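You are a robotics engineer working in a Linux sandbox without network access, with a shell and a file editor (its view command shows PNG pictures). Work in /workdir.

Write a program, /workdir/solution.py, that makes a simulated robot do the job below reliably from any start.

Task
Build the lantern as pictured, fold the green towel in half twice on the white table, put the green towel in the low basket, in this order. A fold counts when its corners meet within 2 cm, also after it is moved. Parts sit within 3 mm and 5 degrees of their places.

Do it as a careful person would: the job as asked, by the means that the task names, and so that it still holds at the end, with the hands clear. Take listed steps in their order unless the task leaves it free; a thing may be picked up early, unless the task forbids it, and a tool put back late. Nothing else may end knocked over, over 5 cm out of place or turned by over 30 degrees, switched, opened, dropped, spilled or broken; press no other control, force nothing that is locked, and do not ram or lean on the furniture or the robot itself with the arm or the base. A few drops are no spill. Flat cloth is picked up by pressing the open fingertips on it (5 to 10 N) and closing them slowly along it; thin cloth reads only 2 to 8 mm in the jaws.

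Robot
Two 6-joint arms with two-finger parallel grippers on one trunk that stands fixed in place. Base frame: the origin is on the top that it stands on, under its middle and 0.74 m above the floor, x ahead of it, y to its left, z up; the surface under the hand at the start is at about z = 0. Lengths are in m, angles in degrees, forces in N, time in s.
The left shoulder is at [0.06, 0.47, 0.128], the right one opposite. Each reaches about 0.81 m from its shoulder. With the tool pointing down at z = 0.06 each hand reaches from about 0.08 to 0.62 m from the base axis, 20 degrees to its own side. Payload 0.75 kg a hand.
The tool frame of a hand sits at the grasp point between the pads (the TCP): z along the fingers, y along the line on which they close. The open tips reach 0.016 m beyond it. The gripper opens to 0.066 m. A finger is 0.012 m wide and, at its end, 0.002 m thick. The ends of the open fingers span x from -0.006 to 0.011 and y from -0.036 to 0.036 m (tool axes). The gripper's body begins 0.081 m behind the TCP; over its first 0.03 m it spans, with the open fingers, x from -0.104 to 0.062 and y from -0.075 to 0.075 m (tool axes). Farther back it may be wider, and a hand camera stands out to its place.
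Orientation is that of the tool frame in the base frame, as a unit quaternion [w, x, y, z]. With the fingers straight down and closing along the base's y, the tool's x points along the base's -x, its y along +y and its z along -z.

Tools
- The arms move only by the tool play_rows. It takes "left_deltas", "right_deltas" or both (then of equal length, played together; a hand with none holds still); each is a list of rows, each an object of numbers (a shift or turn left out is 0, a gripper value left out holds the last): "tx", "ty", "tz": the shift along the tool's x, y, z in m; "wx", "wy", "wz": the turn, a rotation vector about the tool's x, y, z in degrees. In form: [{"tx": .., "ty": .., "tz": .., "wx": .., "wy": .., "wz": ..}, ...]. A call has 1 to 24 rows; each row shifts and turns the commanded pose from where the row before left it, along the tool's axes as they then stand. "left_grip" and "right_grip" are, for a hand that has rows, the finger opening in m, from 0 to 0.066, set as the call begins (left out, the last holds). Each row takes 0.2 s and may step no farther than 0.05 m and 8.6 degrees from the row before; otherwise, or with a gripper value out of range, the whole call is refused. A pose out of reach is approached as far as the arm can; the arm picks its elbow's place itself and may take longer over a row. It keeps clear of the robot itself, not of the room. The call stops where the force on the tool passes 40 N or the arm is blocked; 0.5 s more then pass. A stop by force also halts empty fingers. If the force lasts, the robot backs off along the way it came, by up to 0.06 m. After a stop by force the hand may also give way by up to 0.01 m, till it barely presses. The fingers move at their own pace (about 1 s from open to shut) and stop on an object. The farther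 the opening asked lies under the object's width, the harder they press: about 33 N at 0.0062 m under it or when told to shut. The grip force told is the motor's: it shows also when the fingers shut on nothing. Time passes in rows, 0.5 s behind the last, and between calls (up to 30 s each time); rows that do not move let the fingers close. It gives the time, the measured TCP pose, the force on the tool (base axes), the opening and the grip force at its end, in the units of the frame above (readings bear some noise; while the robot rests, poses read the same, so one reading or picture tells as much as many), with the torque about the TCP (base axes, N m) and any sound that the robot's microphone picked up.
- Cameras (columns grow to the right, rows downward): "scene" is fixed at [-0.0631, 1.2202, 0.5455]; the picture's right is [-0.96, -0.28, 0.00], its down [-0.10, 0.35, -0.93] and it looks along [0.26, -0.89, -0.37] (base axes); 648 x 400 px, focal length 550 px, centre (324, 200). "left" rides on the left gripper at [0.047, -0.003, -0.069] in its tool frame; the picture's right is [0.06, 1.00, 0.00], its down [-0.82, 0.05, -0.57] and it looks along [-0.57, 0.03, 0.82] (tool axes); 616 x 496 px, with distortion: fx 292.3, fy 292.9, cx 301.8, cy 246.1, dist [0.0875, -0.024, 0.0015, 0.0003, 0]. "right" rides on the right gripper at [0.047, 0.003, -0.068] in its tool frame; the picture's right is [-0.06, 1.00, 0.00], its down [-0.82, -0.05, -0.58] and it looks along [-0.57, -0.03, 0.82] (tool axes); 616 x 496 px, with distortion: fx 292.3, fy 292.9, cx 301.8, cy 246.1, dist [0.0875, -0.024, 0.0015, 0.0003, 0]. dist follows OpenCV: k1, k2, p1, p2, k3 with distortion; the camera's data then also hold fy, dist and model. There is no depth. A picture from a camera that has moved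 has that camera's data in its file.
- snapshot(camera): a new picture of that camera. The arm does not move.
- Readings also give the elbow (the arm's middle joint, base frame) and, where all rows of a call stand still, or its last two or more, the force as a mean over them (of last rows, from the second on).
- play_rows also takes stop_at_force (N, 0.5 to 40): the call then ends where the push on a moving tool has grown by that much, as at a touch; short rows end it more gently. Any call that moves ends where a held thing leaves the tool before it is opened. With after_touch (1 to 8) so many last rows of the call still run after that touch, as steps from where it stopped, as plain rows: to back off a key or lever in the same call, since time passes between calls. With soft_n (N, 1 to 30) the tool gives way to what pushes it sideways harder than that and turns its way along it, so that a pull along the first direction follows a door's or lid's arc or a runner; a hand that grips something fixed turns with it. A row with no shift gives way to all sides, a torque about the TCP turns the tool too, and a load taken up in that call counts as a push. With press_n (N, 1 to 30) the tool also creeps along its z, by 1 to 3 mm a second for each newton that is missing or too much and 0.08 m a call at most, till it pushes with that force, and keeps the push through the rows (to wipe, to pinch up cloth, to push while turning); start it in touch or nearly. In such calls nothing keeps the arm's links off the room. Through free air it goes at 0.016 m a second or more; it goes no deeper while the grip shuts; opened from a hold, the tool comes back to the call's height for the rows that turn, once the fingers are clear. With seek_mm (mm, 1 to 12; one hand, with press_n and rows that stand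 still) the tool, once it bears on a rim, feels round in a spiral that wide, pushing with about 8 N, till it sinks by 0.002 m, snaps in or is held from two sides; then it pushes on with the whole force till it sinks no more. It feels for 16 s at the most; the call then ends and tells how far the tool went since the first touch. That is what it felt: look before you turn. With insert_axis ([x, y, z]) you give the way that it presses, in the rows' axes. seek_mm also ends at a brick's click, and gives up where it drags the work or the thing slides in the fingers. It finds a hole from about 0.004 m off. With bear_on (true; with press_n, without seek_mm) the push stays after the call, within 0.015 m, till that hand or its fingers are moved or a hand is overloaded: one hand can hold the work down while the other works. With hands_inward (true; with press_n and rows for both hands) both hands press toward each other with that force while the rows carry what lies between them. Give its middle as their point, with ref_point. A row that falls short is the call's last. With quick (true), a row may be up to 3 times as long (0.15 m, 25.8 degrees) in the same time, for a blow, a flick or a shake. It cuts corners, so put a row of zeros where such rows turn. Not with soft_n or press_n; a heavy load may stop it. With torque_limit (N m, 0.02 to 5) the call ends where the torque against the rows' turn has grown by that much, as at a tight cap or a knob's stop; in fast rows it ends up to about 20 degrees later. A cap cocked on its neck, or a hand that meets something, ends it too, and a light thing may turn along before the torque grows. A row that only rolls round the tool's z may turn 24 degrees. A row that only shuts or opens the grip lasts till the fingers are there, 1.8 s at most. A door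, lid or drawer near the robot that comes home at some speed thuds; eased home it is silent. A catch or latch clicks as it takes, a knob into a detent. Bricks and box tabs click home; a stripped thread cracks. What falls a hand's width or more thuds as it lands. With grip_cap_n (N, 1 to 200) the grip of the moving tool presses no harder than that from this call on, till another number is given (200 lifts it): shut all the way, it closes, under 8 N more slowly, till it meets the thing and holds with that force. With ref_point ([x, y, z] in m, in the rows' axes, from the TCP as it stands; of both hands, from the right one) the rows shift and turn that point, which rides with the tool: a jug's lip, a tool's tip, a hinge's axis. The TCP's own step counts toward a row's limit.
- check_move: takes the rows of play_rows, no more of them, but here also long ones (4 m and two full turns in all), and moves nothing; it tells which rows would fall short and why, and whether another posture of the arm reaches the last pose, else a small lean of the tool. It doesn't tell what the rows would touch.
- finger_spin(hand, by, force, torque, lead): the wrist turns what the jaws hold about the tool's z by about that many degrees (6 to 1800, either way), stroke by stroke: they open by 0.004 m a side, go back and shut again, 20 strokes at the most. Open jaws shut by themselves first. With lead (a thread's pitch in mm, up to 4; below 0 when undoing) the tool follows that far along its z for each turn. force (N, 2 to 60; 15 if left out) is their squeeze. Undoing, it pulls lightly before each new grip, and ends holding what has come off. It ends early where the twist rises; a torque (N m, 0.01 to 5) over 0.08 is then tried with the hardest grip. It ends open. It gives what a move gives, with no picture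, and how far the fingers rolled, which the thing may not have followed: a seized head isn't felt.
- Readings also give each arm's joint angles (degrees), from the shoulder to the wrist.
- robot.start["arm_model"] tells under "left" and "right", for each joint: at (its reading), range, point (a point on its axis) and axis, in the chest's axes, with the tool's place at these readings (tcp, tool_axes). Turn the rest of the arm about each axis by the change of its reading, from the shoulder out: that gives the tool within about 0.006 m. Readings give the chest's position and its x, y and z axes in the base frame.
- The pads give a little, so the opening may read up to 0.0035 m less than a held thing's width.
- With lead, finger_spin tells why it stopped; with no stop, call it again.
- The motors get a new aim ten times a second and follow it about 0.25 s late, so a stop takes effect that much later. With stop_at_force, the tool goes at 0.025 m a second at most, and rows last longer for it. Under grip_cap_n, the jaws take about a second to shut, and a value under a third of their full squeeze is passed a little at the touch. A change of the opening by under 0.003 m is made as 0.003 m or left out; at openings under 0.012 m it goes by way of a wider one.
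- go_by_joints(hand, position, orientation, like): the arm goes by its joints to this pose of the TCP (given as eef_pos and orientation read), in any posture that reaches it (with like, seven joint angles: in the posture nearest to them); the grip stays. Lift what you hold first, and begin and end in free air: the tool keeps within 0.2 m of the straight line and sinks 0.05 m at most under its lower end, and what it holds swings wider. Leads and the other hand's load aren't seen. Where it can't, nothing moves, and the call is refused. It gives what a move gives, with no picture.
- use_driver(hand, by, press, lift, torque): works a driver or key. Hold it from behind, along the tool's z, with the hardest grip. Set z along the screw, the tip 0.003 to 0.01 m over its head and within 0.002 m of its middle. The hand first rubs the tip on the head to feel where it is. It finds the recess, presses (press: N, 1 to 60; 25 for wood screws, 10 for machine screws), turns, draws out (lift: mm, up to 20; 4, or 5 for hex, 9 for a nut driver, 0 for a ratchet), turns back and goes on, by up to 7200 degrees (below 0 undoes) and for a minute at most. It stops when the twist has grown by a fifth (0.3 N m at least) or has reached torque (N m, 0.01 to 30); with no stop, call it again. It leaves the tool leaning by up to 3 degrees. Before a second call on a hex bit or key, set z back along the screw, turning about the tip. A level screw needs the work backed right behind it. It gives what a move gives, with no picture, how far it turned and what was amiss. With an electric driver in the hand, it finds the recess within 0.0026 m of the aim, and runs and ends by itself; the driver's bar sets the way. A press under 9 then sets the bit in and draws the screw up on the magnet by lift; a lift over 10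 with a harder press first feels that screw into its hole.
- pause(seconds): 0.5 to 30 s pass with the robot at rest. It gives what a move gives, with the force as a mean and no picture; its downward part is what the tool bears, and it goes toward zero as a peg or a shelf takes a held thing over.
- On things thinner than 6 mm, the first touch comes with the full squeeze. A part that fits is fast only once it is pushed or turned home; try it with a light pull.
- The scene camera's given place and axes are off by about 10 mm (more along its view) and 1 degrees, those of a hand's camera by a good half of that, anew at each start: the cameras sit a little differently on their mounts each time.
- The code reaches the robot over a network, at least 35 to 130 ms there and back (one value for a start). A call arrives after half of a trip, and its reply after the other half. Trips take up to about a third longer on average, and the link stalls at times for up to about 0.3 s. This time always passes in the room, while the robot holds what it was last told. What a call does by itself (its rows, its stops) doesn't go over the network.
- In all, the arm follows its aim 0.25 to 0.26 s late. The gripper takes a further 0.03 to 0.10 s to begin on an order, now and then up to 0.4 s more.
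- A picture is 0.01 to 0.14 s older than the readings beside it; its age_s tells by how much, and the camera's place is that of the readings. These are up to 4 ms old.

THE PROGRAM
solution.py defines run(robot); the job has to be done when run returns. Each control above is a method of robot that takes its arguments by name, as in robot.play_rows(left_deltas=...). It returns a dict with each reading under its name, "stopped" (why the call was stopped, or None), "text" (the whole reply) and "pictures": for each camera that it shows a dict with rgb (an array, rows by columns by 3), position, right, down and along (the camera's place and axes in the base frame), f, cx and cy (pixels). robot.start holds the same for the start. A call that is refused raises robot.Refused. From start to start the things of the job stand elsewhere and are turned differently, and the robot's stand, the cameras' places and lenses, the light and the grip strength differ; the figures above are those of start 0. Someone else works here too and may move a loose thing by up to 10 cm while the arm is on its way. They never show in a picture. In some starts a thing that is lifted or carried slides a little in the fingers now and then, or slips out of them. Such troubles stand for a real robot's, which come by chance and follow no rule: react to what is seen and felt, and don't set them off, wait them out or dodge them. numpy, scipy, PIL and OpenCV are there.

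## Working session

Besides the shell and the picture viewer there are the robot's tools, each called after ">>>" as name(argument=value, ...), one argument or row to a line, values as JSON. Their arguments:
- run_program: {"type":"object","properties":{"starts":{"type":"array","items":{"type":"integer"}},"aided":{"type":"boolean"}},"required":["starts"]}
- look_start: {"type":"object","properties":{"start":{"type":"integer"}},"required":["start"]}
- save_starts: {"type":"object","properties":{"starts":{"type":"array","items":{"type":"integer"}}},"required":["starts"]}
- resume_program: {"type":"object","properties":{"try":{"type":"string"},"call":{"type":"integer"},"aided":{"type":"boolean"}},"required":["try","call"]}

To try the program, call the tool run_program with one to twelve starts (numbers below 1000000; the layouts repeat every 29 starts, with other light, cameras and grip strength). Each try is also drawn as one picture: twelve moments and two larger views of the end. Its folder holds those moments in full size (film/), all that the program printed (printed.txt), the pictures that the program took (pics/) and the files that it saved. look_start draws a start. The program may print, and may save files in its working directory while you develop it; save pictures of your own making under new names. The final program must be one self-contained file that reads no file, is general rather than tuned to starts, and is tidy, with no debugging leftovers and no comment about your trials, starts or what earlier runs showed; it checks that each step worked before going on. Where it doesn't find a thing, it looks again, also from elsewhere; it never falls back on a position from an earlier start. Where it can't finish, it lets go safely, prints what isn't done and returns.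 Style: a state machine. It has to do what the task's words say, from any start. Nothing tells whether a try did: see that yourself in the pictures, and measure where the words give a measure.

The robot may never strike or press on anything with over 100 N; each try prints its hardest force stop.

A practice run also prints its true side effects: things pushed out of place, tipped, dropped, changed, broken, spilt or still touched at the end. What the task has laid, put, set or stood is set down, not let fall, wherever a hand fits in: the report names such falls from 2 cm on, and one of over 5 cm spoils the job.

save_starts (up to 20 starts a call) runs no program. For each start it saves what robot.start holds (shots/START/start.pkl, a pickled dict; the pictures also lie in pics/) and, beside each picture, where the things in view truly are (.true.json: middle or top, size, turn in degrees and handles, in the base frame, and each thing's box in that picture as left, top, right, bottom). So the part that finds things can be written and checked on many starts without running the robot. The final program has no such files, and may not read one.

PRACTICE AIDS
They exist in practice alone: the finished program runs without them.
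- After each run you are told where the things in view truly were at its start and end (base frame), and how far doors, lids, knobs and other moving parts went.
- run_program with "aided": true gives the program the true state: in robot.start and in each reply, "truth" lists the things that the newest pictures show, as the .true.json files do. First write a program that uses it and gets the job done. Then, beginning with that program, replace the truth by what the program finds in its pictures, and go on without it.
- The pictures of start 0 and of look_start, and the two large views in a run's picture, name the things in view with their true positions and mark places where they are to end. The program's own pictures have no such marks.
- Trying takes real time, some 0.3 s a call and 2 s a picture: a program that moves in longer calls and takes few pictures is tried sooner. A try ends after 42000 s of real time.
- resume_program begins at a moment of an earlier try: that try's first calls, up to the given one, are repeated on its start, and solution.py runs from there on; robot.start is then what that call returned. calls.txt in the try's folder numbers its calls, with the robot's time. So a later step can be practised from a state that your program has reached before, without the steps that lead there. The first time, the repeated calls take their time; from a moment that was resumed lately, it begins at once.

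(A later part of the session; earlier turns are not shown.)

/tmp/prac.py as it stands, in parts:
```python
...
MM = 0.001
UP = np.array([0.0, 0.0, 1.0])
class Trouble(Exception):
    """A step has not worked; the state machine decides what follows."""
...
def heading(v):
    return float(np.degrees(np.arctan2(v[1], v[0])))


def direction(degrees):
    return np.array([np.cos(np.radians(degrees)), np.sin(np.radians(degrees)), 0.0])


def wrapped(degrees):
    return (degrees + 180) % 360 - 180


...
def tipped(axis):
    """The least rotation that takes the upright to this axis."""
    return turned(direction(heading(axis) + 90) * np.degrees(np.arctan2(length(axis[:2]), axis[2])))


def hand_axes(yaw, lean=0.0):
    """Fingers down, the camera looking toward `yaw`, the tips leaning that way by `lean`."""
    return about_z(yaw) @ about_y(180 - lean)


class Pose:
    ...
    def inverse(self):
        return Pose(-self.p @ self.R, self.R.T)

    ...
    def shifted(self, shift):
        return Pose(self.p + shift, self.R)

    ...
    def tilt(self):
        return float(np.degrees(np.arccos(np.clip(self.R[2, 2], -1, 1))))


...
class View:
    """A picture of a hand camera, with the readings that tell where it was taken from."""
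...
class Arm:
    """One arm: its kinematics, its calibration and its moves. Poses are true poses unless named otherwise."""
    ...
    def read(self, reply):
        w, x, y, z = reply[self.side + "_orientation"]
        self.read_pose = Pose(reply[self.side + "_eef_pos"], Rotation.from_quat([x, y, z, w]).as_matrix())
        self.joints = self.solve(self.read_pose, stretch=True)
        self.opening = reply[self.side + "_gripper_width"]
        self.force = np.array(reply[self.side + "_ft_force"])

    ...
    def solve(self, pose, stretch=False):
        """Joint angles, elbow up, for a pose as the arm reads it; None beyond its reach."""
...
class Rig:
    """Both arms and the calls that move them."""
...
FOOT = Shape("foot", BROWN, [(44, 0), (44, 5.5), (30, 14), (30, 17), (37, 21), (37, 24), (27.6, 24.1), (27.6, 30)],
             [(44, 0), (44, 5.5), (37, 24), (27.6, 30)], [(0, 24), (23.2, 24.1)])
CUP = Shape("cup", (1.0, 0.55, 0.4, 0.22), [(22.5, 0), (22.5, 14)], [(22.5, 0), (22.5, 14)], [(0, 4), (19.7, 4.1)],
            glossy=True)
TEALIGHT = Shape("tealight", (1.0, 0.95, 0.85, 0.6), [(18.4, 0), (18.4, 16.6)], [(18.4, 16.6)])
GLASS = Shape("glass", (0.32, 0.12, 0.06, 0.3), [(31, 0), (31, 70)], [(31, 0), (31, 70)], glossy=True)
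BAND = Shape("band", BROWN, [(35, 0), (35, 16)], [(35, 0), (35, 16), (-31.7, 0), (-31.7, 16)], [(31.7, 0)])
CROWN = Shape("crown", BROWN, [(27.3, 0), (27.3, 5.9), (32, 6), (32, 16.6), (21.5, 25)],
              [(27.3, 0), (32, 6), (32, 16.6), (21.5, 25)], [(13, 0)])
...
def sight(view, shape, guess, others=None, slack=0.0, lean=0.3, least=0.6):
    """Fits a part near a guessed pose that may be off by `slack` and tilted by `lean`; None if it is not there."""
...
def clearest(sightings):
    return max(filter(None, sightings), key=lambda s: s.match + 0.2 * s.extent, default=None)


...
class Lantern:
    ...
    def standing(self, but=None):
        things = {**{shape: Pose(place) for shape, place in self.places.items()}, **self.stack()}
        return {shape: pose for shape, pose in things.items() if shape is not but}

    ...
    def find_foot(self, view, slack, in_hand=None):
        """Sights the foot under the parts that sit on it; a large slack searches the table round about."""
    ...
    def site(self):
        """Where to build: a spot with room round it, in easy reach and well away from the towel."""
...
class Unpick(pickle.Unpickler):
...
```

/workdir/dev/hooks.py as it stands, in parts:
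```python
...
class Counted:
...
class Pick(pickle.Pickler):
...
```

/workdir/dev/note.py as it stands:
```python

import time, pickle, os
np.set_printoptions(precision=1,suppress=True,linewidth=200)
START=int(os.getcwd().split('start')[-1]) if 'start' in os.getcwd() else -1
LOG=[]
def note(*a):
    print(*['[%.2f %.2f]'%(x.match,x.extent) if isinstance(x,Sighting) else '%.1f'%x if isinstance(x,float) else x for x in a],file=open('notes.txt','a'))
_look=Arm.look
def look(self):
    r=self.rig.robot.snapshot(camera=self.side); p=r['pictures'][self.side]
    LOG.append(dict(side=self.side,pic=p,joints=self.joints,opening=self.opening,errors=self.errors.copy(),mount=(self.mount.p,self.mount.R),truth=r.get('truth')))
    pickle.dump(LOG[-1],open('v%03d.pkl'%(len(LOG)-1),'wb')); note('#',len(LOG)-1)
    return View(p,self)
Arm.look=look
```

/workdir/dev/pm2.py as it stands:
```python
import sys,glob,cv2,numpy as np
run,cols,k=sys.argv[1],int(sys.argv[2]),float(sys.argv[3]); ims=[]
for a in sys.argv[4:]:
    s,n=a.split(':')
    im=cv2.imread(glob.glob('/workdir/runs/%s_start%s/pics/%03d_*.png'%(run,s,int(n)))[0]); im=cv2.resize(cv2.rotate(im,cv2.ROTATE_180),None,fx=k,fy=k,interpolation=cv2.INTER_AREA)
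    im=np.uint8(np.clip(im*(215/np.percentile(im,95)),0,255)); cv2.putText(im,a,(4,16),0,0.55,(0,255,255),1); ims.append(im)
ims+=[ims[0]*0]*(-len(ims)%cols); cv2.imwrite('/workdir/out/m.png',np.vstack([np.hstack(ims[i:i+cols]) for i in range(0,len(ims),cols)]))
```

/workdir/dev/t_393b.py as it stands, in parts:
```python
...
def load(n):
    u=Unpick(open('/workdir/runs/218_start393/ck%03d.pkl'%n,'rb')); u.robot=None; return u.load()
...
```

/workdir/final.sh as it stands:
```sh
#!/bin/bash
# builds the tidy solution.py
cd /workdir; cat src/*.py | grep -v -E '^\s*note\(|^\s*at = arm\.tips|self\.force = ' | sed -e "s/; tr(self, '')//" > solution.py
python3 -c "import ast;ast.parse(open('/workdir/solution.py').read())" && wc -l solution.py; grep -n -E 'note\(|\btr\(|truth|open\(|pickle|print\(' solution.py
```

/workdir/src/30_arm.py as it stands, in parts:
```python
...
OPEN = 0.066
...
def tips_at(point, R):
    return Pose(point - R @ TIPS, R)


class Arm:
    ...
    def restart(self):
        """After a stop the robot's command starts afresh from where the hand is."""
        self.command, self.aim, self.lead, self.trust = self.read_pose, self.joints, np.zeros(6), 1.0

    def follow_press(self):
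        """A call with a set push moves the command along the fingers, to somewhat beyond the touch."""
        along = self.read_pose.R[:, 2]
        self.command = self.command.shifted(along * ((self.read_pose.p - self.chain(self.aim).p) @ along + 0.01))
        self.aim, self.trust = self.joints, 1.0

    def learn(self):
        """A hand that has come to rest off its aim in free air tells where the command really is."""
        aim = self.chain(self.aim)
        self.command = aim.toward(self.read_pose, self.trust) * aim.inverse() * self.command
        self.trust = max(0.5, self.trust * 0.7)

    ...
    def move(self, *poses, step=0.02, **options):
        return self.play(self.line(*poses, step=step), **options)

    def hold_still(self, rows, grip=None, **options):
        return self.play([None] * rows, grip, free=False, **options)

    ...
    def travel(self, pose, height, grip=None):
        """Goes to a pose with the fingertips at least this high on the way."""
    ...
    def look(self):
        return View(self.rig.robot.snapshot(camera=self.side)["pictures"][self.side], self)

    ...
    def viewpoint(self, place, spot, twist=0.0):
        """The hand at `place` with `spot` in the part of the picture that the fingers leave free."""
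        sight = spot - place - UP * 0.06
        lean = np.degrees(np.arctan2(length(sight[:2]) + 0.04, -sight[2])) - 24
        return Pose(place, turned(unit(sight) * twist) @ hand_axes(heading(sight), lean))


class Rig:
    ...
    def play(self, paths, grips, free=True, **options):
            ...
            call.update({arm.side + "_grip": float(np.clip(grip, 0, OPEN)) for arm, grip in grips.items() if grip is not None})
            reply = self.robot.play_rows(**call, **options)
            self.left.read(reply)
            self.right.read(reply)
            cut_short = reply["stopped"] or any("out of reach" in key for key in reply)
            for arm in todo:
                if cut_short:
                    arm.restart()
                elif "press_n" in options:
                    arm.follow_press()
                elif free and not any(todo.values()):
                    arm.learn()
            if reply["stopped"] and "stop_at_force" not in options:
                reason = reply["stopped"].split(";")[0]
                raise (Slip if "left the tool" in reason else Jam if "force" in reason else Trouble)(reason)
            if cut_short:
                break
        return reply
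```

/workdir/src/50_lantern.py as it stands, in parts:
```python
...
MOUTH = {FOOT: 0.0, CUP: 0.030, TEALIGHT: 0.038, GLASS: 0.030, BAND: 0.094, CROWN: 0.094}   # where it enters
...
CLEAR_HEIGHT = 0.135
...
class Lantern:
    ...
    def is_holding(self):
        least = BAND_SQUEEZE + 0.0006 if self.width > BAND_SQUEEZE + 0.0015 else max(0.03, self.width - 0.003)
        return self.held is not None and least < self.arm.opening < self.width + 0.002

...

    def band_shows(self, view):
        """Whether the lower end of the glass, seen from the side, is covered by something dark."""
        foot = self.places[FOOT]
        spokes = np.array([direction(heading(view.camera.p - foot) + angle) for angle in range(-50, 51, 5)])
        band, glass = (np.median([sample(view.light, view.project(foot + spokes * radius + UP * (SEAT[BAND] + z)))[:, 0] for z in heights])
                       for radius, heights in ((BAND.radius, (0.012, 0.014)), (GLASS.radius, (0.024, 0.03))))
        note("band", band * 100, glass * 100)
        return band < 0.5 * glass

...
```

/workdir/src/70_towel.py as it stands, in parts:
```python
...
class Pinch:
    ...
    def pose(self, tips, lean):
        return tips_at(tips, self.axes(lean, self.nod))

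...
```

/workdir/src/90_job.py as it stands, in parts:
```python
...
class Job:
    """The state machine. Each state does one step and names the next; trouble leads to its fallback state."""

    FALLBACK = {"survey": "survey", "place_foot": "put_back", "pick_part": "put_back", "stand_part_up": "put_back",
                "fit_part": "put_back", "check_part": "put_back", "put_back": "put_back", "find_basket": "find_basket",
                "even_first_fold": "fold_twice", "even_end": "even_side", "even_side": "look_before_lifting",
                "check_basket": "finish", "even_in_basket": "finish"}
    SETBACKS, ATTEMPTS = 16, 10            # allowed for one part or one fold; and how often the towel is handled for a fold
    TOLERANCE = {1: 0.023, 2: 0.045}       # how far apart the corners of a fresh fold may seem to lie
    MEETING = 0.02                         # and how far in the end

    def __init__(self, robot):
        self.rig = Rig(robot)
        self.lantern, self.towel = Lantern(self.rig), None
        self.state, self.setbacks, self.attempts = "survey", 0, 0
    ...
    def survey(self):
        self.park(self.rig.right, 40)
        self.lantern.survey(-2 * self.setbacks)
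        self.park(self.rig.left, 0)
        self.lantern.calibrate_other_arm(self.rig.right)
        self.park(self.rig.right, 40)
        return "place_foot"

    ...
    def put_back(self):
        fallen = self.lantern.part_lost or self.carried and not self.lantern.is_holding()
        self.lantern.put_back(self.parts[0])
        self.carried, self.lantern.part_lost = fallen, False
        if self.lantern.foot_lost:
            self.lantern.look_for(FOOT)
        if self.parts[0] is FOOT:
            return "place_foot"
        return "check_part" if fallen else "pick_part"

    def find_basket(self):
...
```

View /workdir/out/m.png

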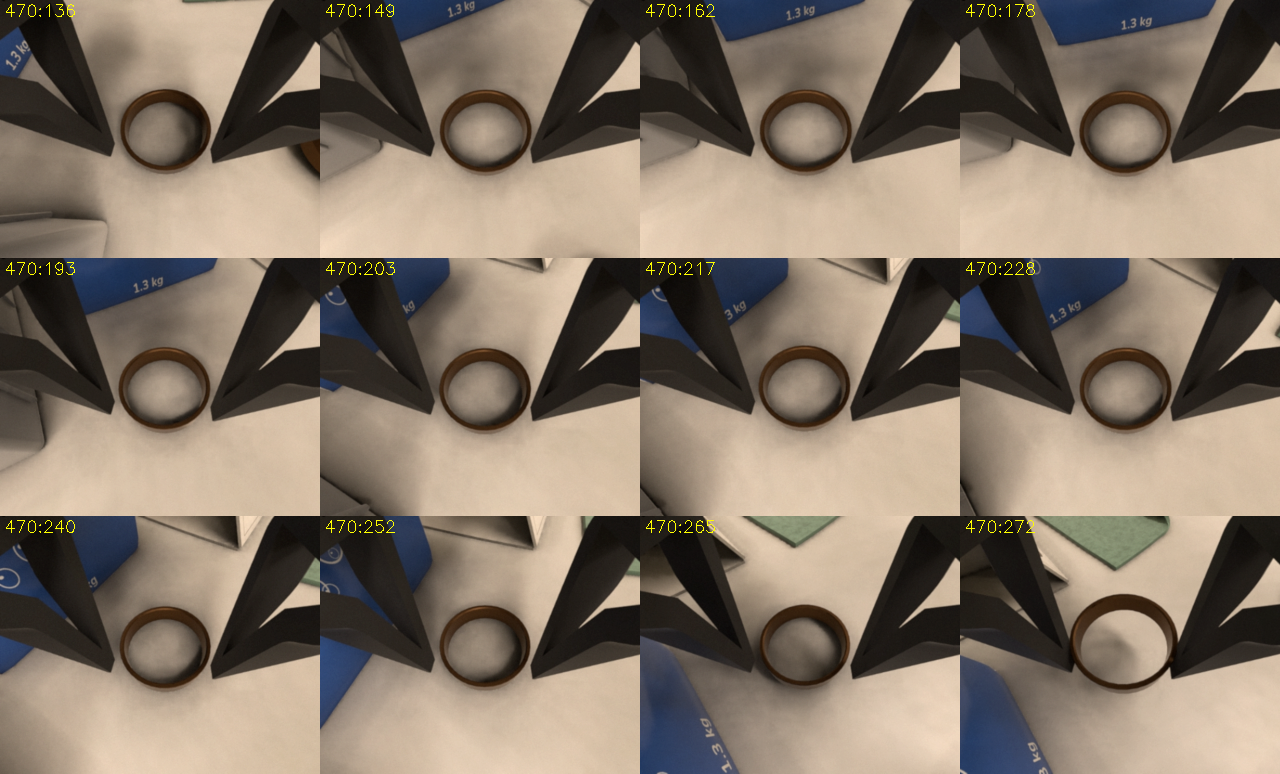

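```bash
cd /workdir && cat mk.sh; cat dev/hooks.py; ls dev | tail -n +100 | tr '\n' ' '; ls runs/237_start452; sed -n 150,185p runs/237_start452/calls.txt | tr '\n' ';'; ls runs/237_start452/pics | grep png | sed -n 1,70p | tr '\n' ' '; cat runs/237_start452/pics/178_left.json
```

```text
#!/bin/bash
# usage: mk.sh [python lines]  builds the practice solution.py from src/*, the practice hooks and the given lines
cd /workdir; (cat src/*.py dev/note.py dev/hooks.py; for x in "$@"; do if [ -f "$x" ]; then cat "$x"; else echo "$x"; fi; done) > solution.py; python3 -c "import ast;ast.parse(open('/workdir/solution.py').read())" && wc -l solution.py

import io
class Counted:
    def __init__(s,r,n): s.r=r; s.n=n; s.start=r.start; s.Refused=r.Refused
    def __getattr__(s,k):
        f=getattr(s.r,k)
        def g(**kw):
            s.n+=1; out=f(**kw)
            if out.get('stopped'): note('STOPPED',s.n,out['stopped'])
            return out
        return g
class Pick(pickle.Pickler):
    def persistent_id(s,o):
        if isinstance(o,Counted): return ('robot',)
        if isinstance(o,Shape): return ('shape',o.name)
        if isinstance(o,View): return ('none',)
        if isinstance(o,type) and globals().get(o.__name__) is o: return ('class',o.__name__)
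class Unpick(pickle.Unpickler):
    def persistent_load(s,p):
        return {'robot':lambda:s.robot,'shape':lambda:globals()[p[1].upper()],'none':lambda:None,'class':lambda:globals()[p[1]]}[p[0]]()
LAST=[]; BAIL=2; MEND=False; RESUME=None; UNTIL=None; PATCH=lambda job:None
def tr(job,tag):
    if not job.rig.robot.start.get('truth'): return
    r=job.rig.robot.r.snapshot(camera='scene'); job.rig.robot.n+=1
    t=[x for x in r.get('truth') or [] if x['name']=='green towel']
    if not t: return
    t=t[0]; c=np.array(t['own_corners']); LAST[:]=[c]; f=lambda c:' '.join('%d,%d,%d'%tuple(np.round(p*1e3)) for p in c)
    note('TRUTH',f(c),'| rel',' '.join('%d,%d'%tuple(np.round((p-c[2])[:2]*1e3)) for p in c[[0,1,3]]),'| out',f(np.array(t['corners'])),'top %d open %.2f'%(t['top_z']*1e3,t['lies_open']))
def tints(job,run):
    import glob
    fs=sorted(glob.glob('/workdir/runs/%s*/v0*.pkl'%run))[:30]; ds=[pickle.load(open(f,'rb')) for f in fs]
    for a in (job.rig.left,job.rig.right):
        vs=[View(d['pic'],a) for d in [d for d in ds if d['side']==a.side][:10]]; a.tint=np.median([v.white/v.white[1] for v in vs],axis=0)
def run(robot):
    if RESUME:
        import glob
        u=Unpick(open(glob.glob('/workdir/runs/%s*/ck%03d.pkl'%RESUME)[0],'rb')); u.robot=robot=Counted(robot,RESUME[1]); job=u.load()
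    else:
        robot=Counted(robot,0); job=Job(robot)
    job.attempts=getattr(job,'attempts',0); job.good_folds=getattr(job,'good_folds',job.towel.folds if job.towel else 0); job.in_basket=False; PATCH(job); t0=time.time()
    while job.state and job.state!=UNTIL:
        Pick(open('ck%03d.pkl'%robot.n,'wb')).dump(job); note('==',job.state,'call',robot.n,'real',int(time.time()-t0))
        st=job.state; job.step()
        if job.towel and (job.setbacks>=BAIL or job.state=='open_fold' and not MEND) or job.setbacks>=BAIL+3: break
        if st in ('open_flap','slide_towel','fold_once','fold_twice','pick_up_towel','lay_in_basket','let_go','open_fold','even_first_fold','even_end','even_side','even_in_basket') : tr(job,st)
    Pick(open('ck%03d.pkl'%robot.n,'wb')).dump(job); note('== end',job.state,'call',robot.n,'real',int(time.time()-t0))
def resume_from(table):
    global RESUME
    RESUME=table[START]
R76={130:('076_start130',351),131:('076_start131',298),132:('076_start132',313),133:('076_start133',326),134:('076_start134',380),136:('076_start136',431),137:('076_start137',323)}
Lantern.tilt=np.eye(3); Lantern.part_lost=False; Lantern.stood_at=None

Lantern.blocked=[]
sc1.py scs.py show.py side.py spread.py st.py t.sh t_393.py t_393b.py t_apex.py t_apex2.py t_basket.py t_bk.py t_bt.py t_cal.py t_cal2.py t_carry.py t_chart.py t_cloth.py t_col.py t_cup.py t_elbow.py t_f1.py t_f1b.py t_f2.py t_glass.py t_hold.py t_hold2.py t_hold3.py t_hold4.py t_hull.py t_lay.py t_lay2.py t_lean.py t_led.py t_ledge.py t_ledge2.py t_ledge3.py t_left.py t_left2.py t_low.py t_ly.py t_p2.py t_parts.py t_pick.py t_pin.py t_pk.py t_pk2.py t_reach2.py t_reach3.py t_rims.py t_roll.py t_room2.py t_saw.py t_seq.py t_side.py t_stat.py t_stat1.py t_stat2.py t_survey.py t_sweep.py t_take2.py t_tea.py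 t_tea2.py t_tugs.py t_w.py t_weave.py t_wide.py t_wide2.py t_zoom.py tails.py tb.py td.py tk.py truth.py tt.py tug.py tugb.py tw.py unused.py v.py vc.py vis0.py vm.py vv.py vz.py x.py x1.py xb.py calls.txt
film
film.png
pics
printed.txt
solution.py
150 246.1 s snapshot;151 246.9 s play_rows;152 248.2 s play_rows;153 252.0 s play_rows;154 256.0 s play_rows;155 256.1 s snapshot;156 258.8 s play_rows;157 258.9 s snapshot;158 263.6 s play_rows;159 263.8 s snapshot;160 268.3 s play_rows;161 268.4 s snapshot;162 272.2 s play_rows;163 272.3 s snapshot;164 274.9 s play_rows;165 275.0 s snapshot;166 279.2 s play_rows;167 279.3 s snapshot;168 283.5 s play_rows;169 283.6 s snapshot;170 287.3 s play_rows;171 287.4 s snapshot;172 290.8 s play_rows;173 290.9 s snapshot;174 295.1 s play_rows;175 295.2 s snapshot;176 298.6 s play_rows;177 298.7 s snapshot;178 302.5 s play_rows;179 302.6 s snapshot;180 306.6 s play_rows;181 306.7 s snapshot;182 310.8 s play_rows;183 310.9 s snapshot;184 314.9 s play_rows;185 315.0 s snapshot;000_left.png 000_right.png 000_scene.png 003_left.png 006_left.png 008_left.png 010_left.png 013_left.png 015_left.png 018_left.png 020_left.png 024_left.png 026_left.png 030_right.png 033_right.png 035_right.png 038_right.png 042_right.png 044_right.png 047_right.png 051_left.png 054_left.png 063_left.png 066_left.png 072_left.png 075_left.png 077_left.png 083_left.png 086_left.png 088_left.png 095_left.png 098_left.png 100_left.png 106_left.png 108_left.png 110_left.png 117_left.png 120_left.png 122_left.png 129_left.png 131_left.png 133_left.png 140_left.png 142_left.png 145_left.png 157_left.png 160_left.png 164_left.png 166_left.png 168_left.png 178_left.png 184_left.png 186_left.png 189_left.png 191_left.png 193_left.png 195_left.png 198_left.png 200_left.png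 202_left.png 204_left.png 207_left.png 209_left.png 211_left.png 213_left.png 216_left.png 218_left.png 220_left.png 222_left.png 224_left.png {"position": [0.1534, 0.4569, 0.1312], "right": [0.2693, 0.9589, 0.0899], "down": [0.4392, -0.2053, 0.8746], "along": [0.8571, -0.1961, -0.4764], "f": 292.3, "cx": 301.8, "cy": 246.1, "fy": 292.9, "dist": [0.0875, -0.024, 0.0015, 0.0003, 0], "model": "radial", "age_s": 0.05}
```

View /workdir/runs/237_start452/pics/178_left.png

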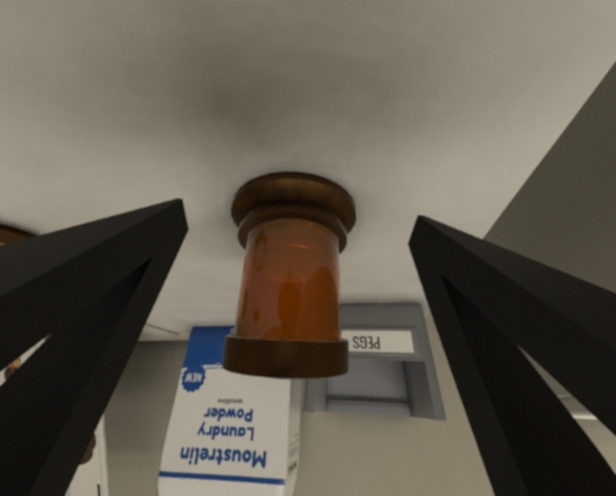

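>>> save_starts(
  starts=[452],
)

```text
shots/452: start.pkl, pics/000_scene.true.json, pics/000_right.true.json, pics/000_left.true.json
```

```bash
cd /workdir && cat dev/note.py; grep -c snapshot runs/237_start452/calls.txt; paste <(grep snapshot runs/237_start452/calls.txt) <(ls runs/237_start452/pics | grep png | tail -n +4) | sed -n 40,80p
```

```text
import time, pickle, os
np.set_printoptions(precision=1,suppress=True,linewidth=200)
START=int(os.getcwd().split('start')[-1]) if 'start' in os.getcwd() else -1
LOG=[]
def note(*a):
    print(*['[%.2f %.2f]'%(x.match,x.extent) if isinstance(x,Sighting) else '%.1f'%x if isinstance(x,float) else x for x in a],file=open('notes.txt','a'))
_look=Arm.look
def look(self):
    r=self.rig.robot.snapshot(camera=self.side); p=r['pictures'][self.side]
    LOG.append(dict(side=self.side,pic=p,joints=self.joints,opening=self.opening,errors=self.errors.copy(),mount=(self.mount.p,self.mount.R),truth=r.get('truth')))
    pickle.dump(LOG[-1],open('v%03d.pkl'%(len(LOG)-1),'wb')); note('#',len(LOG)-1)
    return View(p,self)
Arm.look=look
201
116 191.3 s snapshot	140_left.png
118 193.7 s snapshot	142_left.png
120 197.1 s snapshot	145_left.png
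131 217.8 s snapshot	157_left.png
133 221.1 s snapshot	160_left.png
137 227.1 s snapshot	164_left.png
139 229.5 s snapshot	166_left.png
141 232.0 s snapshot	168_left.png
150 246.1 s snapshot	178_left.png
155 256.1 s snapshot	184_left.png
157 258.9 s snapshot	186_left.png
159 263.8 s snapshot	189_left.png
161 268.4 s snapshot	191_left.png
163 272.3 s snapshot	193_left.png
165 275.0 s snapshot	195_left.png
167 279.3 s snapshot	198_left.png
169 283.6 s snapshot	200_left.png
171 287.4 s snapshot	202_left.png
173 290.9 s snapshot	204_left.png
175 295.2 s snapshot	207_left.png
177 298.7 s snapshot	209_left.png
179 302.6 s snapshot	211_left.png
181 306.7 s snapshot	213_left.png
183 310.9 s snapshot	216_left.png
185 315.0 s snapshot	218_left.png
187 317.2 s snapshot	220_left.png
189 321.8 s snapshot	222_left.png
191 324.5 s snapshot	224_left.png
193 329.7 s snapshot	227_left.png
195 332.2 s snapshot	229_left.png
200 341.5 s snapshot	234_left.png
205 350.5 s snapshot	240_left.png
207 352.6 s snapshot	242_left.png
209 357.6 s snapshot	244_left.png
211 362.2 s snapshot	246_left.png
213 366.1 s snapshot	249_left.png
215 368.8 s snapshot	251_left.png
217 373.1 s snapshot	253_left.png
219 377.4 s snapshot	255_left.png
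221 381.3 s snapshot	257_left.png
223 384.8 s snapshot	259_left.png
```

```bash
cd /workdir && mkdir -p runs/237x_452 && cat > dev/t_452.py <<'E'
import glob,json,pickle,os
from PIL import Image
exec(''.join(open(f).read() for f in sorted(glob.glob('/workdir/src/*.py'))))
exec(open('/workdir/dev/note.py').read()); exec(open('/workdir/dev/hooks.py').read())
def note(*a): print(*['[%.2f %.2f]'%(x.match,x.extent) if isinstance(x,Sighting) else x for x in a])
class R:
    start=pickle.load(open('/workdir/shots/452/start.pkl','rb')); Refused=ValueError
robot=Counted(R,0)
nominal={a.side:a.mount for a in (Rig(robot).left,Rig(robot).right)}
def view_of(arm,f,opening=0.066):
    d=json.load(open(f)); d['rgb']=np.array(Image.open(f[:-4]+'png').convert('RGB'))
    cam=Pose(d['position'],Rotation.from_matrix(np.c_[d['right'],d['down'],d['along']]).as_matrix())
    arm.read_pose=cam*nominal[arm.side].inverse(); arm.joints=arm.solve(arm.read_pose,stretch=True); arm.opening=opening
    return View(d,arm)
pic=lambda n:glob.glob('/workdir/runs/237_start452/pics/%03d_*.json'%n)[0]
if __name__=='__main__':
    files=sorted(glob.glob('/workdir/runs/237_start452/pics/*.json'))[3:]
    Arm.look=lambda s:view_of(s,files.pop(0))
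    def play(self,paths,grips,**k):
        for a,p in paths.items():
            p=[q for q in p if q is not None]
            if p: a.aim=a.joints=p[-1]
    Rig.play=play
    job=Job(robot); job.survey(); L=job.lantern
    print({s.name:p/MM for s,p in L.places.items()},L.site()/MM,L.arm.errors)
    L.places[FOOT]=L.site(); L.fitted=[CUP,TEALIGHT,GLASS]
    for s in L.fitted: del L.places[s]
    job.parts=[BAND,CROWN]; job.state='check_part'; L.views=[]
    print(L.find_foot(view_of(L.arm,pic(129)),0.012))
    Pick(open('/workdir/runs/237x_452/ck148.pkl','wb')).dump(job)
E
time python3 dev/t_452.py; python3 dev/pm2.py 237 4 0.52 452:178 452:186 452:189 452:191 452:193 452:195 452:198 452:200 452:202 452:204 452:207 452:209 452:211 452:213 452:216 452:218
```

```text
{'foot': array([125. , 127.9,   0. ]), 'cup': array([385.5, 296.6,   0. ]), 'tealight': array([171.7, 386.8,   0. ]), 'glass': array([499.4, 306.2,   0. ]), 'band': array([264.5, 297.1,   0. ]), 'crown': array([332.3, 161.5,   0. ])} [325. 410.   0.] [ 1.3  0.1 -0.3 -5.   0.6 -2.9  0.7  0.3 -0.1  0.1 -0.2 -0. ]
False
real	0m12.744s
user	0m12.648s
sys	0m0.341s
```

View /workdir/out/m.png

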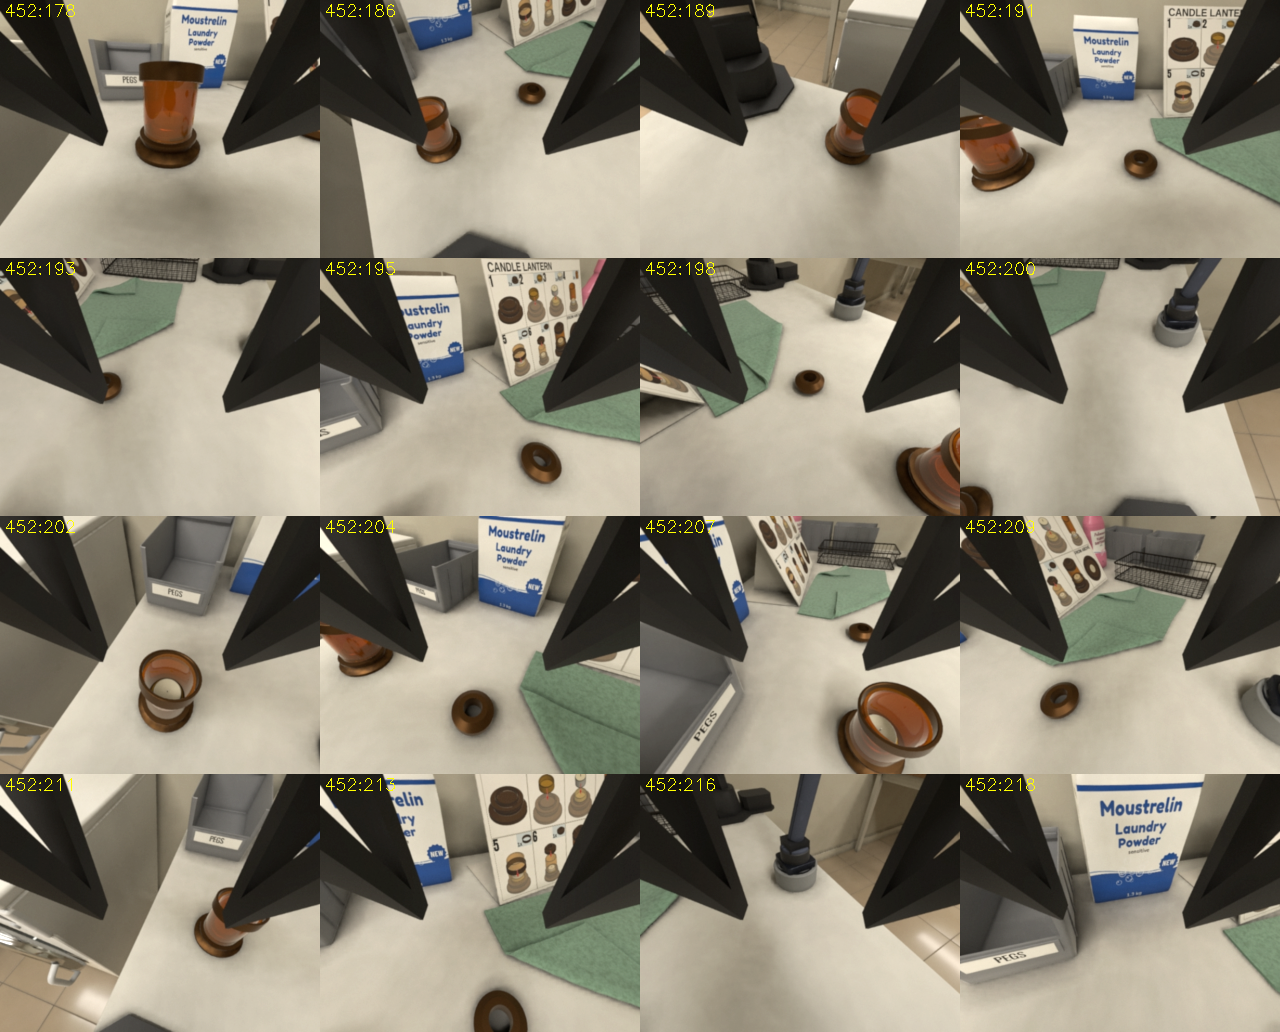

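```bash
cd /workdir && cat > dev/t_452b.py <<'E'
__name__='x'; exec(open('/workdir/dev/t_452.py').read())
u=Unpick(open('/workdir/runs/237x_452/ck148.pkl','rb')); u.robot=robot; job=u.load(); L=job.lantern
for n in (129,178,234,202,207,186):
    view=view_of(L.arm,pic(n)); print(n,L.find_foot(view,0.012))
    mouth=L.places[FOOT]+UP*0.086
    for least in (0.45,):
        found=[sight(view,BAND,Pose(mouth,tipped(UP-direction(a)*0.15)),L.standing(but=BAND),0.004,lean=5,least=least) for a in range(0,360,90)]
        for f in found:
            if f: print('   ',(f.pose.p-L.places[FOOT])/MM,'tilt %.1f to %.0f'%(f.pose.tilt(),heading(f.pose.R[:,2])),'%.2f %.2f'%(f.match,f.extent))
    if n==178: Pick(open('/workdir/runs/237x_452/ck148.pkl','wb')).dump(job)
E
python3 dev/t_452b.py
```

```text
129 False
foot [324.5 405.5   0.4] [0.95 0.63]
178 True
foot [324.3 405.5   0.5] [0.98 0.65]
234 True
    [ 7.3 -1.8 86.9] tilt 3.5 to 162 0.47 0.37
foot [325.6 405.6   1.8] [0.92 0.56]
202 True
    [ 3.2  0.7 78.9] tilt 5.6 to -19 0.53 0.34
    [ 1.4 -0.3 83.6] tilt 13.2 to -14 0.92 0.62
    [ 1.3 -0.3 83.8] tilt 13.3 to -14 0.92 0.62
    [ 1.3 -0.3 83.7] tilt 13.2 to -13 0.95 0.64
foot [326.1 405.7   1.9] [0.87 0.38]
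207 True
    [ 1.6 -1.9 80.4] tilt 3.0 to 174 0.50 0.36
    [ 0.2 -0.6 84. ] tilt 13.7 to -10 0.95 0.67
    [ 0.2 -0.6 84. ] tilt 13.8 to -10 0.97 0.69
    [-0.7 -4.2 78.1] tilt 10.7 to 83 0.45 0.25
foot [325.1 405.7   2.2] [0.96 0.62]
186 True
    [ 4.8 -0.6 81.2] tilt 12.9 to -17 1.00 0.33
    [ 6.  -0.8 80.1] tilt 12.9 to -19 1.00 0.33
    [ 6.  -0.9 79.9] tilt 12.8 to -16 1.00 0.34
    [ 6.2 -1.  79.4] tilt 12.6 to -13 1.00 0.34
```

```bash
cd /workdir && python3 - <<'E'
def sub(f,a,b):
    s=open(f).read(); assert s.count(a)==1,(f,a,s.count(a)); open(f,'w').write(s.replace(a,b))
f='src/30_arm.py'
s=open(f).read()
i=s.index("    def follow_press"); j=s.index("    def learn")
open(f,'w').write(s[:i]+s[j:])
sub(f,'''                elif "press_n" in options:
                    arm.follow_press()
''','')
sub(f,''' and "stop_at_force" not in options''','')
f='src/50_lantern.py'
sub(f,'''    def band_shows(self, view):''','''    def level_band(self):
        """Presses on the high side of a band that has stuck askew on top of the glass."""
        arm, mouth = self.arm, self.places[FOOT] + UP * MOUTH[BAND]
        bearing = arm.bearing(mouth)
        arm.travel(arm.viewpoint(mouth - direction(bearing) * 0.05 + UP * 0.09, mouth), CLEAR_HEIGHT, OPEN)
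        view = arm.look()
        askew = (Pose(mouth - UP * 0.009, tipped(UP + direction(angle) * 0.2)) for angle in range(0, 360, 45))
        found = clearest(sight(view, BAND, guess, self.standing(but=BAND), 0.004, lean=5, least=0.8) for guess in askew)
        note("on top", found and (found.pose.p - mouth) / MM, found and found.pose.tilt(), found)
        if not found or found.extent < 0.45:
            raise Trouble("the band is not on top of the glass either")
        high = heading(-found.pose.R[:, 2])
        press = tips_at(mouth + direction(high) * BAND.radius + UP * 0.002, hand_axes(bearing + wrapped(2 * (high - bearing)) / 2))
        arm.travel(press.shifted(UP * 0.03), CLEAR_HEIGHT, 0)
        arm.move(press, step=0.002, free=False)
        note("pressed", (arm.tips - mouth) / MM, arm.force)
        arm.move(press.shifted(UP * 0.04), step=0.01)
        arm.hold_still(5, grip=OPEN)

    def band_shows(self, view):''')
f='src/90_job.py'
sub(f,'''"even_side": "look_before_lifting",
                "check_basket"''','''"even_side": "look_before_lifting",
                "level_band": "check_part", "check_basket"''')
sub(f,'''        fallen = self.lantern.part_lost or self.carried and not self.lantern.is_holding()
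''','''        lost = self.lantern.part_lost
        fallen = lost or self.carried and not self.lantern.is_holding()
''')
sub(f,'''        return "check_part" if fallen else "pick_part"
''','''        if lost and self.parts[0] is BAND:
            return "level_band"
        return "check_part" if fallen else "pick_part"

    def level_band(self):
        self.lantern.level_band()
        return "check_part"
''')
E
cat > dev/p_452.py <<'E'
RESUME=('237x_452',148); UNTIL='find_basket'; BAIL=0
def PATCH(job):
    for a in (job.rig.left,job.rig.right): a.read(job.rig.robot.start); a.restart()
    job.state='level_band'
E
./mk.sh dev/p_452.py
```

```text
2470 solution.py
```

>>> resume_program(
  try="237_start452",
  call=149,
  aided=true,
)

```text
start 452: the program ran to its end; ended at 296 s after 30 calls; force stops 0; side effects: none; picture: runs/241_start452/film.png
truly, at the start (base frame, m): lantern foot middle [0.127, 0.131, 0.015], turned -65.0 degrees; lantern cup middle [0.387, 0.302, 0.007], turned -59.0 degrees; lantern tealight middle [0.173, 0.39, 0.009], turned 112.0 degrees; lantern glass middle [0.5, 0.312, 0.035], turned -112.0 degrees; lantern band middle [0.266, 0.301, 0.008], turned 157.0 degrees; lantern crown middle [0.335, 0.166, 0.013], turned 155.0 degrees; green towel middle [0.381, -0.114, 0.004], its own corners [[0.229, -0.336, 0.003], [0.38, -0.224, 0.008], [0.519, 0.117, 0.003], [0.418, -0.058, 0.008]], 81% lying open; white table top [0.35, -0.1, 0.0], turned -90.0 degrees; low basket top [0.369, -0.461, 0.004], turned -90.0 degrees; leaflet middle [0.643, -0.122, 0.133], turned -83.0 degrees; laundry powder box middle [0.7, 0.25, 0.118], turned -90.0 degrees; low basket middle [0.369, -0.461, 0.034], turned -90.0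 degrees; parts bin middle [0.65, 0.46, 0.063], turned -90.0 degrees
truly, at the end (base frame, m): lantern foot middle [0.329, 0.409, 0.015], turned -4.0 degrees; lantern cup middle [0.329, 0.409, 0.031], turned -43.0 degrees; lantern tealight middle [0.329, 0.409, 0.037], turned 132.0 degrees; lantern glass middle [0.33, 0.41, 0.059], turned -101.0 degrees; lantern band middle [0.331, 0.409, 0.032], turned 170.0 degrees; lantern crown middle [0.329, 0.41, 0.1], turned -175.0 degrees; green towel middle [0.381, -0.114, 0.004], its own corners [[0.229, -0.336, 0.003], [0.38, -0.224, 0.008], [0.519, 0.117, 0.003], [0.418, -0.058, 0.008]], 81% lying open; white table top [0.35, -0.1, 0.0], turned -90.0 degrees; low basket top [0.369, -0.461, 0.004], turned -90.0 degrees; low basket middle [0.369, -0.461, 0.034], turned -90.0 degrees; parts bin middle [0.65, 0.46, 0.063], turned -90.0 degrees; laundry powder box middle [0.7, 0.25, 0.118], turned -90.0 degrees; parts bin middle [0.395, -0.66, 0.063], turned -90.0 degrees
```

```bash
cd /workdir && ./final.sh; python3 dev/unused.py; diff final_238.py solution.py; cat runs/241_start452/notes.txt; grep -n -E "\.(play|move|go|travel|hold_still|narrow)\(" solution.py | grep -v -E "^\d*|^[0-9]+:\s+(self\.)?(pinch\.)?(arm|rig|hands|self)\.(play|move|go|travel|hold_still|narrow)\(" ; grep -n -E "\.(play|move|go|travel|hold_still|narrow)\(" solution.py | grep -v -E "^[0-9]+:\s+[a-z_.]+\.(play|move|go|travel|hold_still|narrow)\("
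```

```text
2363 solution.py
2191:            print(f"{self.state}: {trouble}")
2304:            print("check_fold: the corners do not meet")
2351:        print("Not done: " + "; ".join(undone) if undone else "Done.")
unused def run
undefined {'cv2', 'least_squares', 'Rotation', 'np'}
long []
blank runs []
424,429d423
<     def follow_press(self):
<         """A call with a set push moves the command along the fingers, to somewhat beyond the touch."""
<         along = self.read_pose.R[:, 2]
<         self.command = self.command.shifted(along * ((self.read_pose.p - self.chain(self.aim).p) @ along + 0.01))
<         self.aim, self.trust = self.joints, 1.0
< 
520,521d513
<                 elif "press_n" in options:
<                     arm.follow_press()
524c516
<             if reply["stopped"] and "stop_at_force" not in options:
---
>             if reply["stopped"]:
1293a1286,1302
>     def level_band(self):
>         """Presses on the high side of a band that has stuck askew on top of the glass."""
>         arm, mouth = self.arm, self.places[FOOT] + UP * MOUTH[BAND]
>         bearing = arm.bearing(mouth)
>         arm.travel(arm.viewpoint(mouth - direction(bearing) * 0.05 + UP * 0.09, mouth), CLEAR_HEIGHT, OPEN)
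>         view = arm.look()
>         askew = (Pose(mouth - UP * 0.009, tipped(UP + direction(angle) * 0.2)) for angle in range(0, 360, 45))
>         found = clearest(sight(view, BAND, guess, self.standing(but=BAND), 0.004, lean=5, least=0.8) for guess in askew)
>         if not found or found.extent < 0.45:
>             raise Trouble("the band is not on top of the glass either")
>         high = heading(-found.pose.R[:, 2])
>         press = tips_at(mouth + direction(high) * BAND.radius + UP * 0.002, hand_axes(bearing + wrapped(2 * (high - bearing)) / 2))
>         arm.travel(press.shifted(UP * 0.03), CLEAR_HEIGHT, 0)
>         arm.move(press, step=0.002, free=False)
>         arm.move(press.shifted(UP * 0.04), step=0.01)
>         arm.hold_still(5, grip=OPEN)
> 
2165c2174
<                 "check_basket": "finish", "even_in_basket": "finish"}
---
>                 "level_band": "check_part", "check_basket": "finish", "even_in_basket": "finish"}
2236c2245,2246
<         fallen = self.lantern.part_lost or self.carried and not self.lantern.is_holding()
---
>         lost = self.lantern.part_lost
>         fallen = lost or self.carried and not self.lantern.is_holding()
2242a2253,2254
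>         if lost and self.parts[0] is BAND:
>             return "level_band"
2243a2256,2259
> 
>     def level_band(self):
>         self.lantern.level_band()
>         return "check_part"
== level_band call 148 real 0
# 0
on top [ 2.9 -1.  -8.7] 13.2 [1.00 0.74]
pressed [-33.4   5.4   1.8] [0.9 1.  3.2]
== check_part call 154 real 9
# 1
foot [327.7 405.2   1.5] [1.00 0.61]
band 5.951073 24.943365
== pick_part call 156 real 11
# 2
pick crown -46.0 0 [332.5 160.6  -0.2] [0.79 0.79]
# 3
pick crown -46.0 0 [332.3 160.6  -0.5] [0.81 0.81]
gripped 62.2 [ 0.8  0.3 -0.3] [ 1.1 -2.   7.2]
# 4
held [ 2.7 -0.1 23.8] [ 2.  -1.2] [0.87 0.71] 62.2
== fit_part call 168 real 28
# 5
held [ 2.5  0.  23.8] [-1. -0.] [0.89 0.70] 62.2
foot [328.8 404.5   1.3] [0.97 0.55]
# 6
held [ 2.4  0.1 23.8] [0.  0.2] [0.93 0.72] 62.2
foot [328.9 404.3   1.5] [0.98 0.54]
glass [334.6 402.7  95.5] [0.79 0.32]
peck [ 0.1  0.9 -4.8] [0.  0.3 1.8]
down [ 1.8  0.3 -1. ] [-0.2 -0.2  9.8] 62.2
== check_part call 177 real 45
# 7
foot [329.  404.3   1. ] [1.00 0.54]
after [ 0.2  0.2 -0.6] 0.5 [0.93 0.78]
== end find_basket call 178 real 45
431:        return self.rig.play({self: path}, {self: grip}, **options)
434:        return self.play(self.swing(pose), grip)
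437:        return self.play(self.line(*poses, step=step), **options)
440:        return self.play([None] * rows, grip, free=False, **options)
464:        return self.play(path, grip)
1819:                return arm.play(arm.line(pose, step=step) + [None] * (1 if opening else 3), opening, free=False)grep: warning: stray \ before d
```

View /workdir/runs/241_start452/film.png

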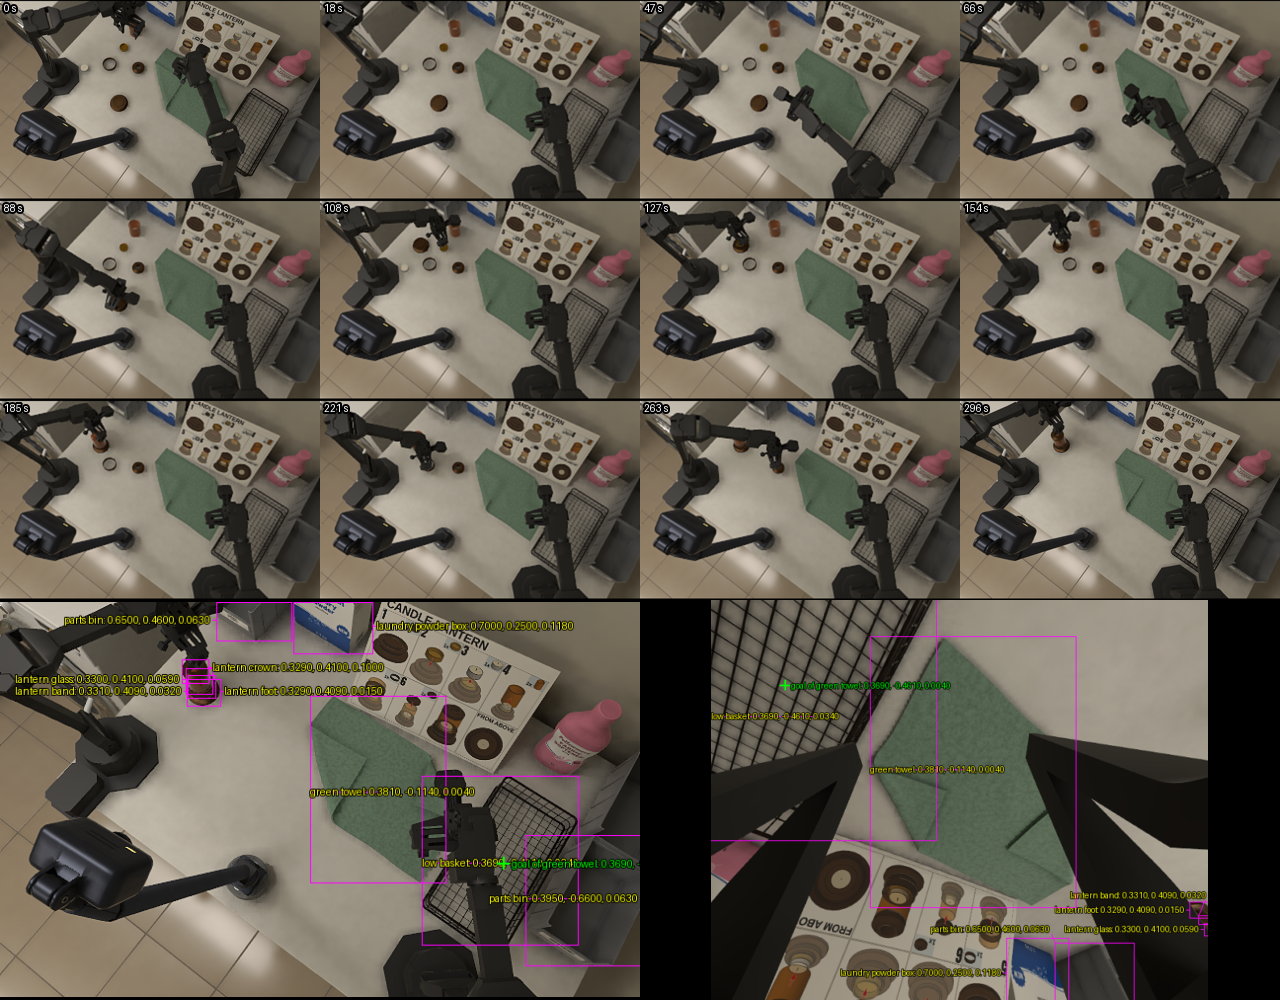

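```bash
cd /workdir && sed -i -e 's/        return self\.rig\.play(/        self.rig.play(/' -e 's/        return self\.play(/        self.play(/' -e '/^        return reply$/d' src/30_arm.py && ./final.sh; python3 dev/unused.py; cp solution.py final_242.py; diff final_238.py solution.py | head -50; sed -n 488,522p solution.py; python3 -c "import solution; print('imports')"; rm -rf __pycache__
```

```text
2362 solution.py
2190:            print(f"{self.state}: {trouble}")
2303:            print("check_fold: the corners do not meet")
2350:        print("Not done: " + "; ".join(undone) if undone else "Done.")
unused def run
undefined {'least_squares', 'np', 'cv2', 'Rotation'}
long []
blank runs []
424,429d423
<     def follow_press(self):
<         """A call with a set push moves the command along the fingers, to somewhat beyond the touch."""
<         along = self.read_pose.R[:, 2]
<         self.command = self.command.shifted(along * ((self.read_pose.p - self.chain(self.aim).p) @ along + 0.01))
<         self.aim, self.trust = self.joints, 1.0
< 
437c431
<         return self.rig.play({self: path}, {self: grip}, **options)
---
>         self.rig.play({self: path}, {self: grip}, **options)
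440c434
<         return self.play(self.swing(pose), grip)
---
>         self.play(self.swing(pose), grip)
443c437
<         return self.play(self.line(*poses, step=step), **options)
---
>         self.play(self.line(*poses, step=step), **options)
446c440
<         return self.play([None] * rows, grip, free=False, **options)
---
>         self.play([None] * rows, grip, free=False, **options)
470c464
<         return self.play(path, grip)
---
>         self.play(path, grip)
520,521d513
<                 elif "press_n" in options:
<                     arm.follow_press()
524c516
<             if reply["stopped"] and "stop_at_force" not in options:
---
>             if reply["stopped"]:
529d520
<         return reply
1293a1285,1301
>     def level_band(self):
>         """Presses on the high side of a band that has stuck askew on top of the glass."""
>         arm, mouth = self.arm, self.places[FOOT] + UP * MOUTH[BAND]
>         bearing = arm.bearing(mouth)
>         arm.travel(arm.viewpoint(mouth - direction(bearing) * 0.05 + UP * 0.09, mouth), CLEAR_HEIGHT, OPEN)
>         view = arm.look()
>         askew = (Pose(mouth - UP * 0.009, tipped(UP + direction(angle) * 0.2)) for angle in range(0, 360, 45))
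>         found = clearest(sight(view, BAND, guess, self.standing(but=BAND), 0.004, lean=5, least=0.8) for guess in askew)
>         if not found or found.extent < 0.45:
>             raise Trouble("the band is not on top of the glass either")
>         high = heading(-found.pose.R[:, 2])
>         press = tips_at(mouth + direction(high) * BAND.radius + UP * 0.002, hand_axes(bearing + wrapped(2 * (high - bearing)) / 2))
>         arm.travel(press.shifted(UP * 0.03), CLEAR_HEIGHT, 0)
    """Both arms and the calls that move them."""

    def __init__(self, robot):
        self.robot = robot
        self.left, self.right = Arm(self, "left"), Arm(self, "right")

    def play(self, paths, grips, free=True, **options):
        """Plays paths of joint angles together; None is a row that stands still."""
        todo = {arm: list(path) for arm, path in paths.items()}
        while any(todo.values()):
            rows = {arm: [] for arm in todo}
            while any(todo.values()) and max(map(len, rows.values())) < 21:
                for arm, path in todo.items():
                    joints = path.pop(0) if path else None
                    rows[arm] += [STILL] if joints is None else arm.rows_to(joints)
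                for some in rows.values():
                    some += [STILL] * (max(map(len, rows.values())) - len(some))
            call = {arm.side + "_deltas": some for arm, some in rows.items()}
            call.update({arm.side + "_grip": float(np.clip(grip, 0, OPEN)) for arm, grip in grips.items() if grip is not None})
            reply = self.robot.play_rows(**call, **options)
            self.left.read(reply)
            self.right.read(reply)
            cut_short = reply["stopped"] or any("out of reach" in key for key in reply)
            for arm in todo:
                if cut_short:
                    arm.restart()
                elif free and not any(todo.values()):
                    arm.learn()
            if reply["stopped"]:
                reason = reply["stopped"].split(";")[0]
                raise (Slip if "left the tool" in reason else Jam if "force" in reason else Trouble)(reason)
            if cut_short:
                break


imports
```

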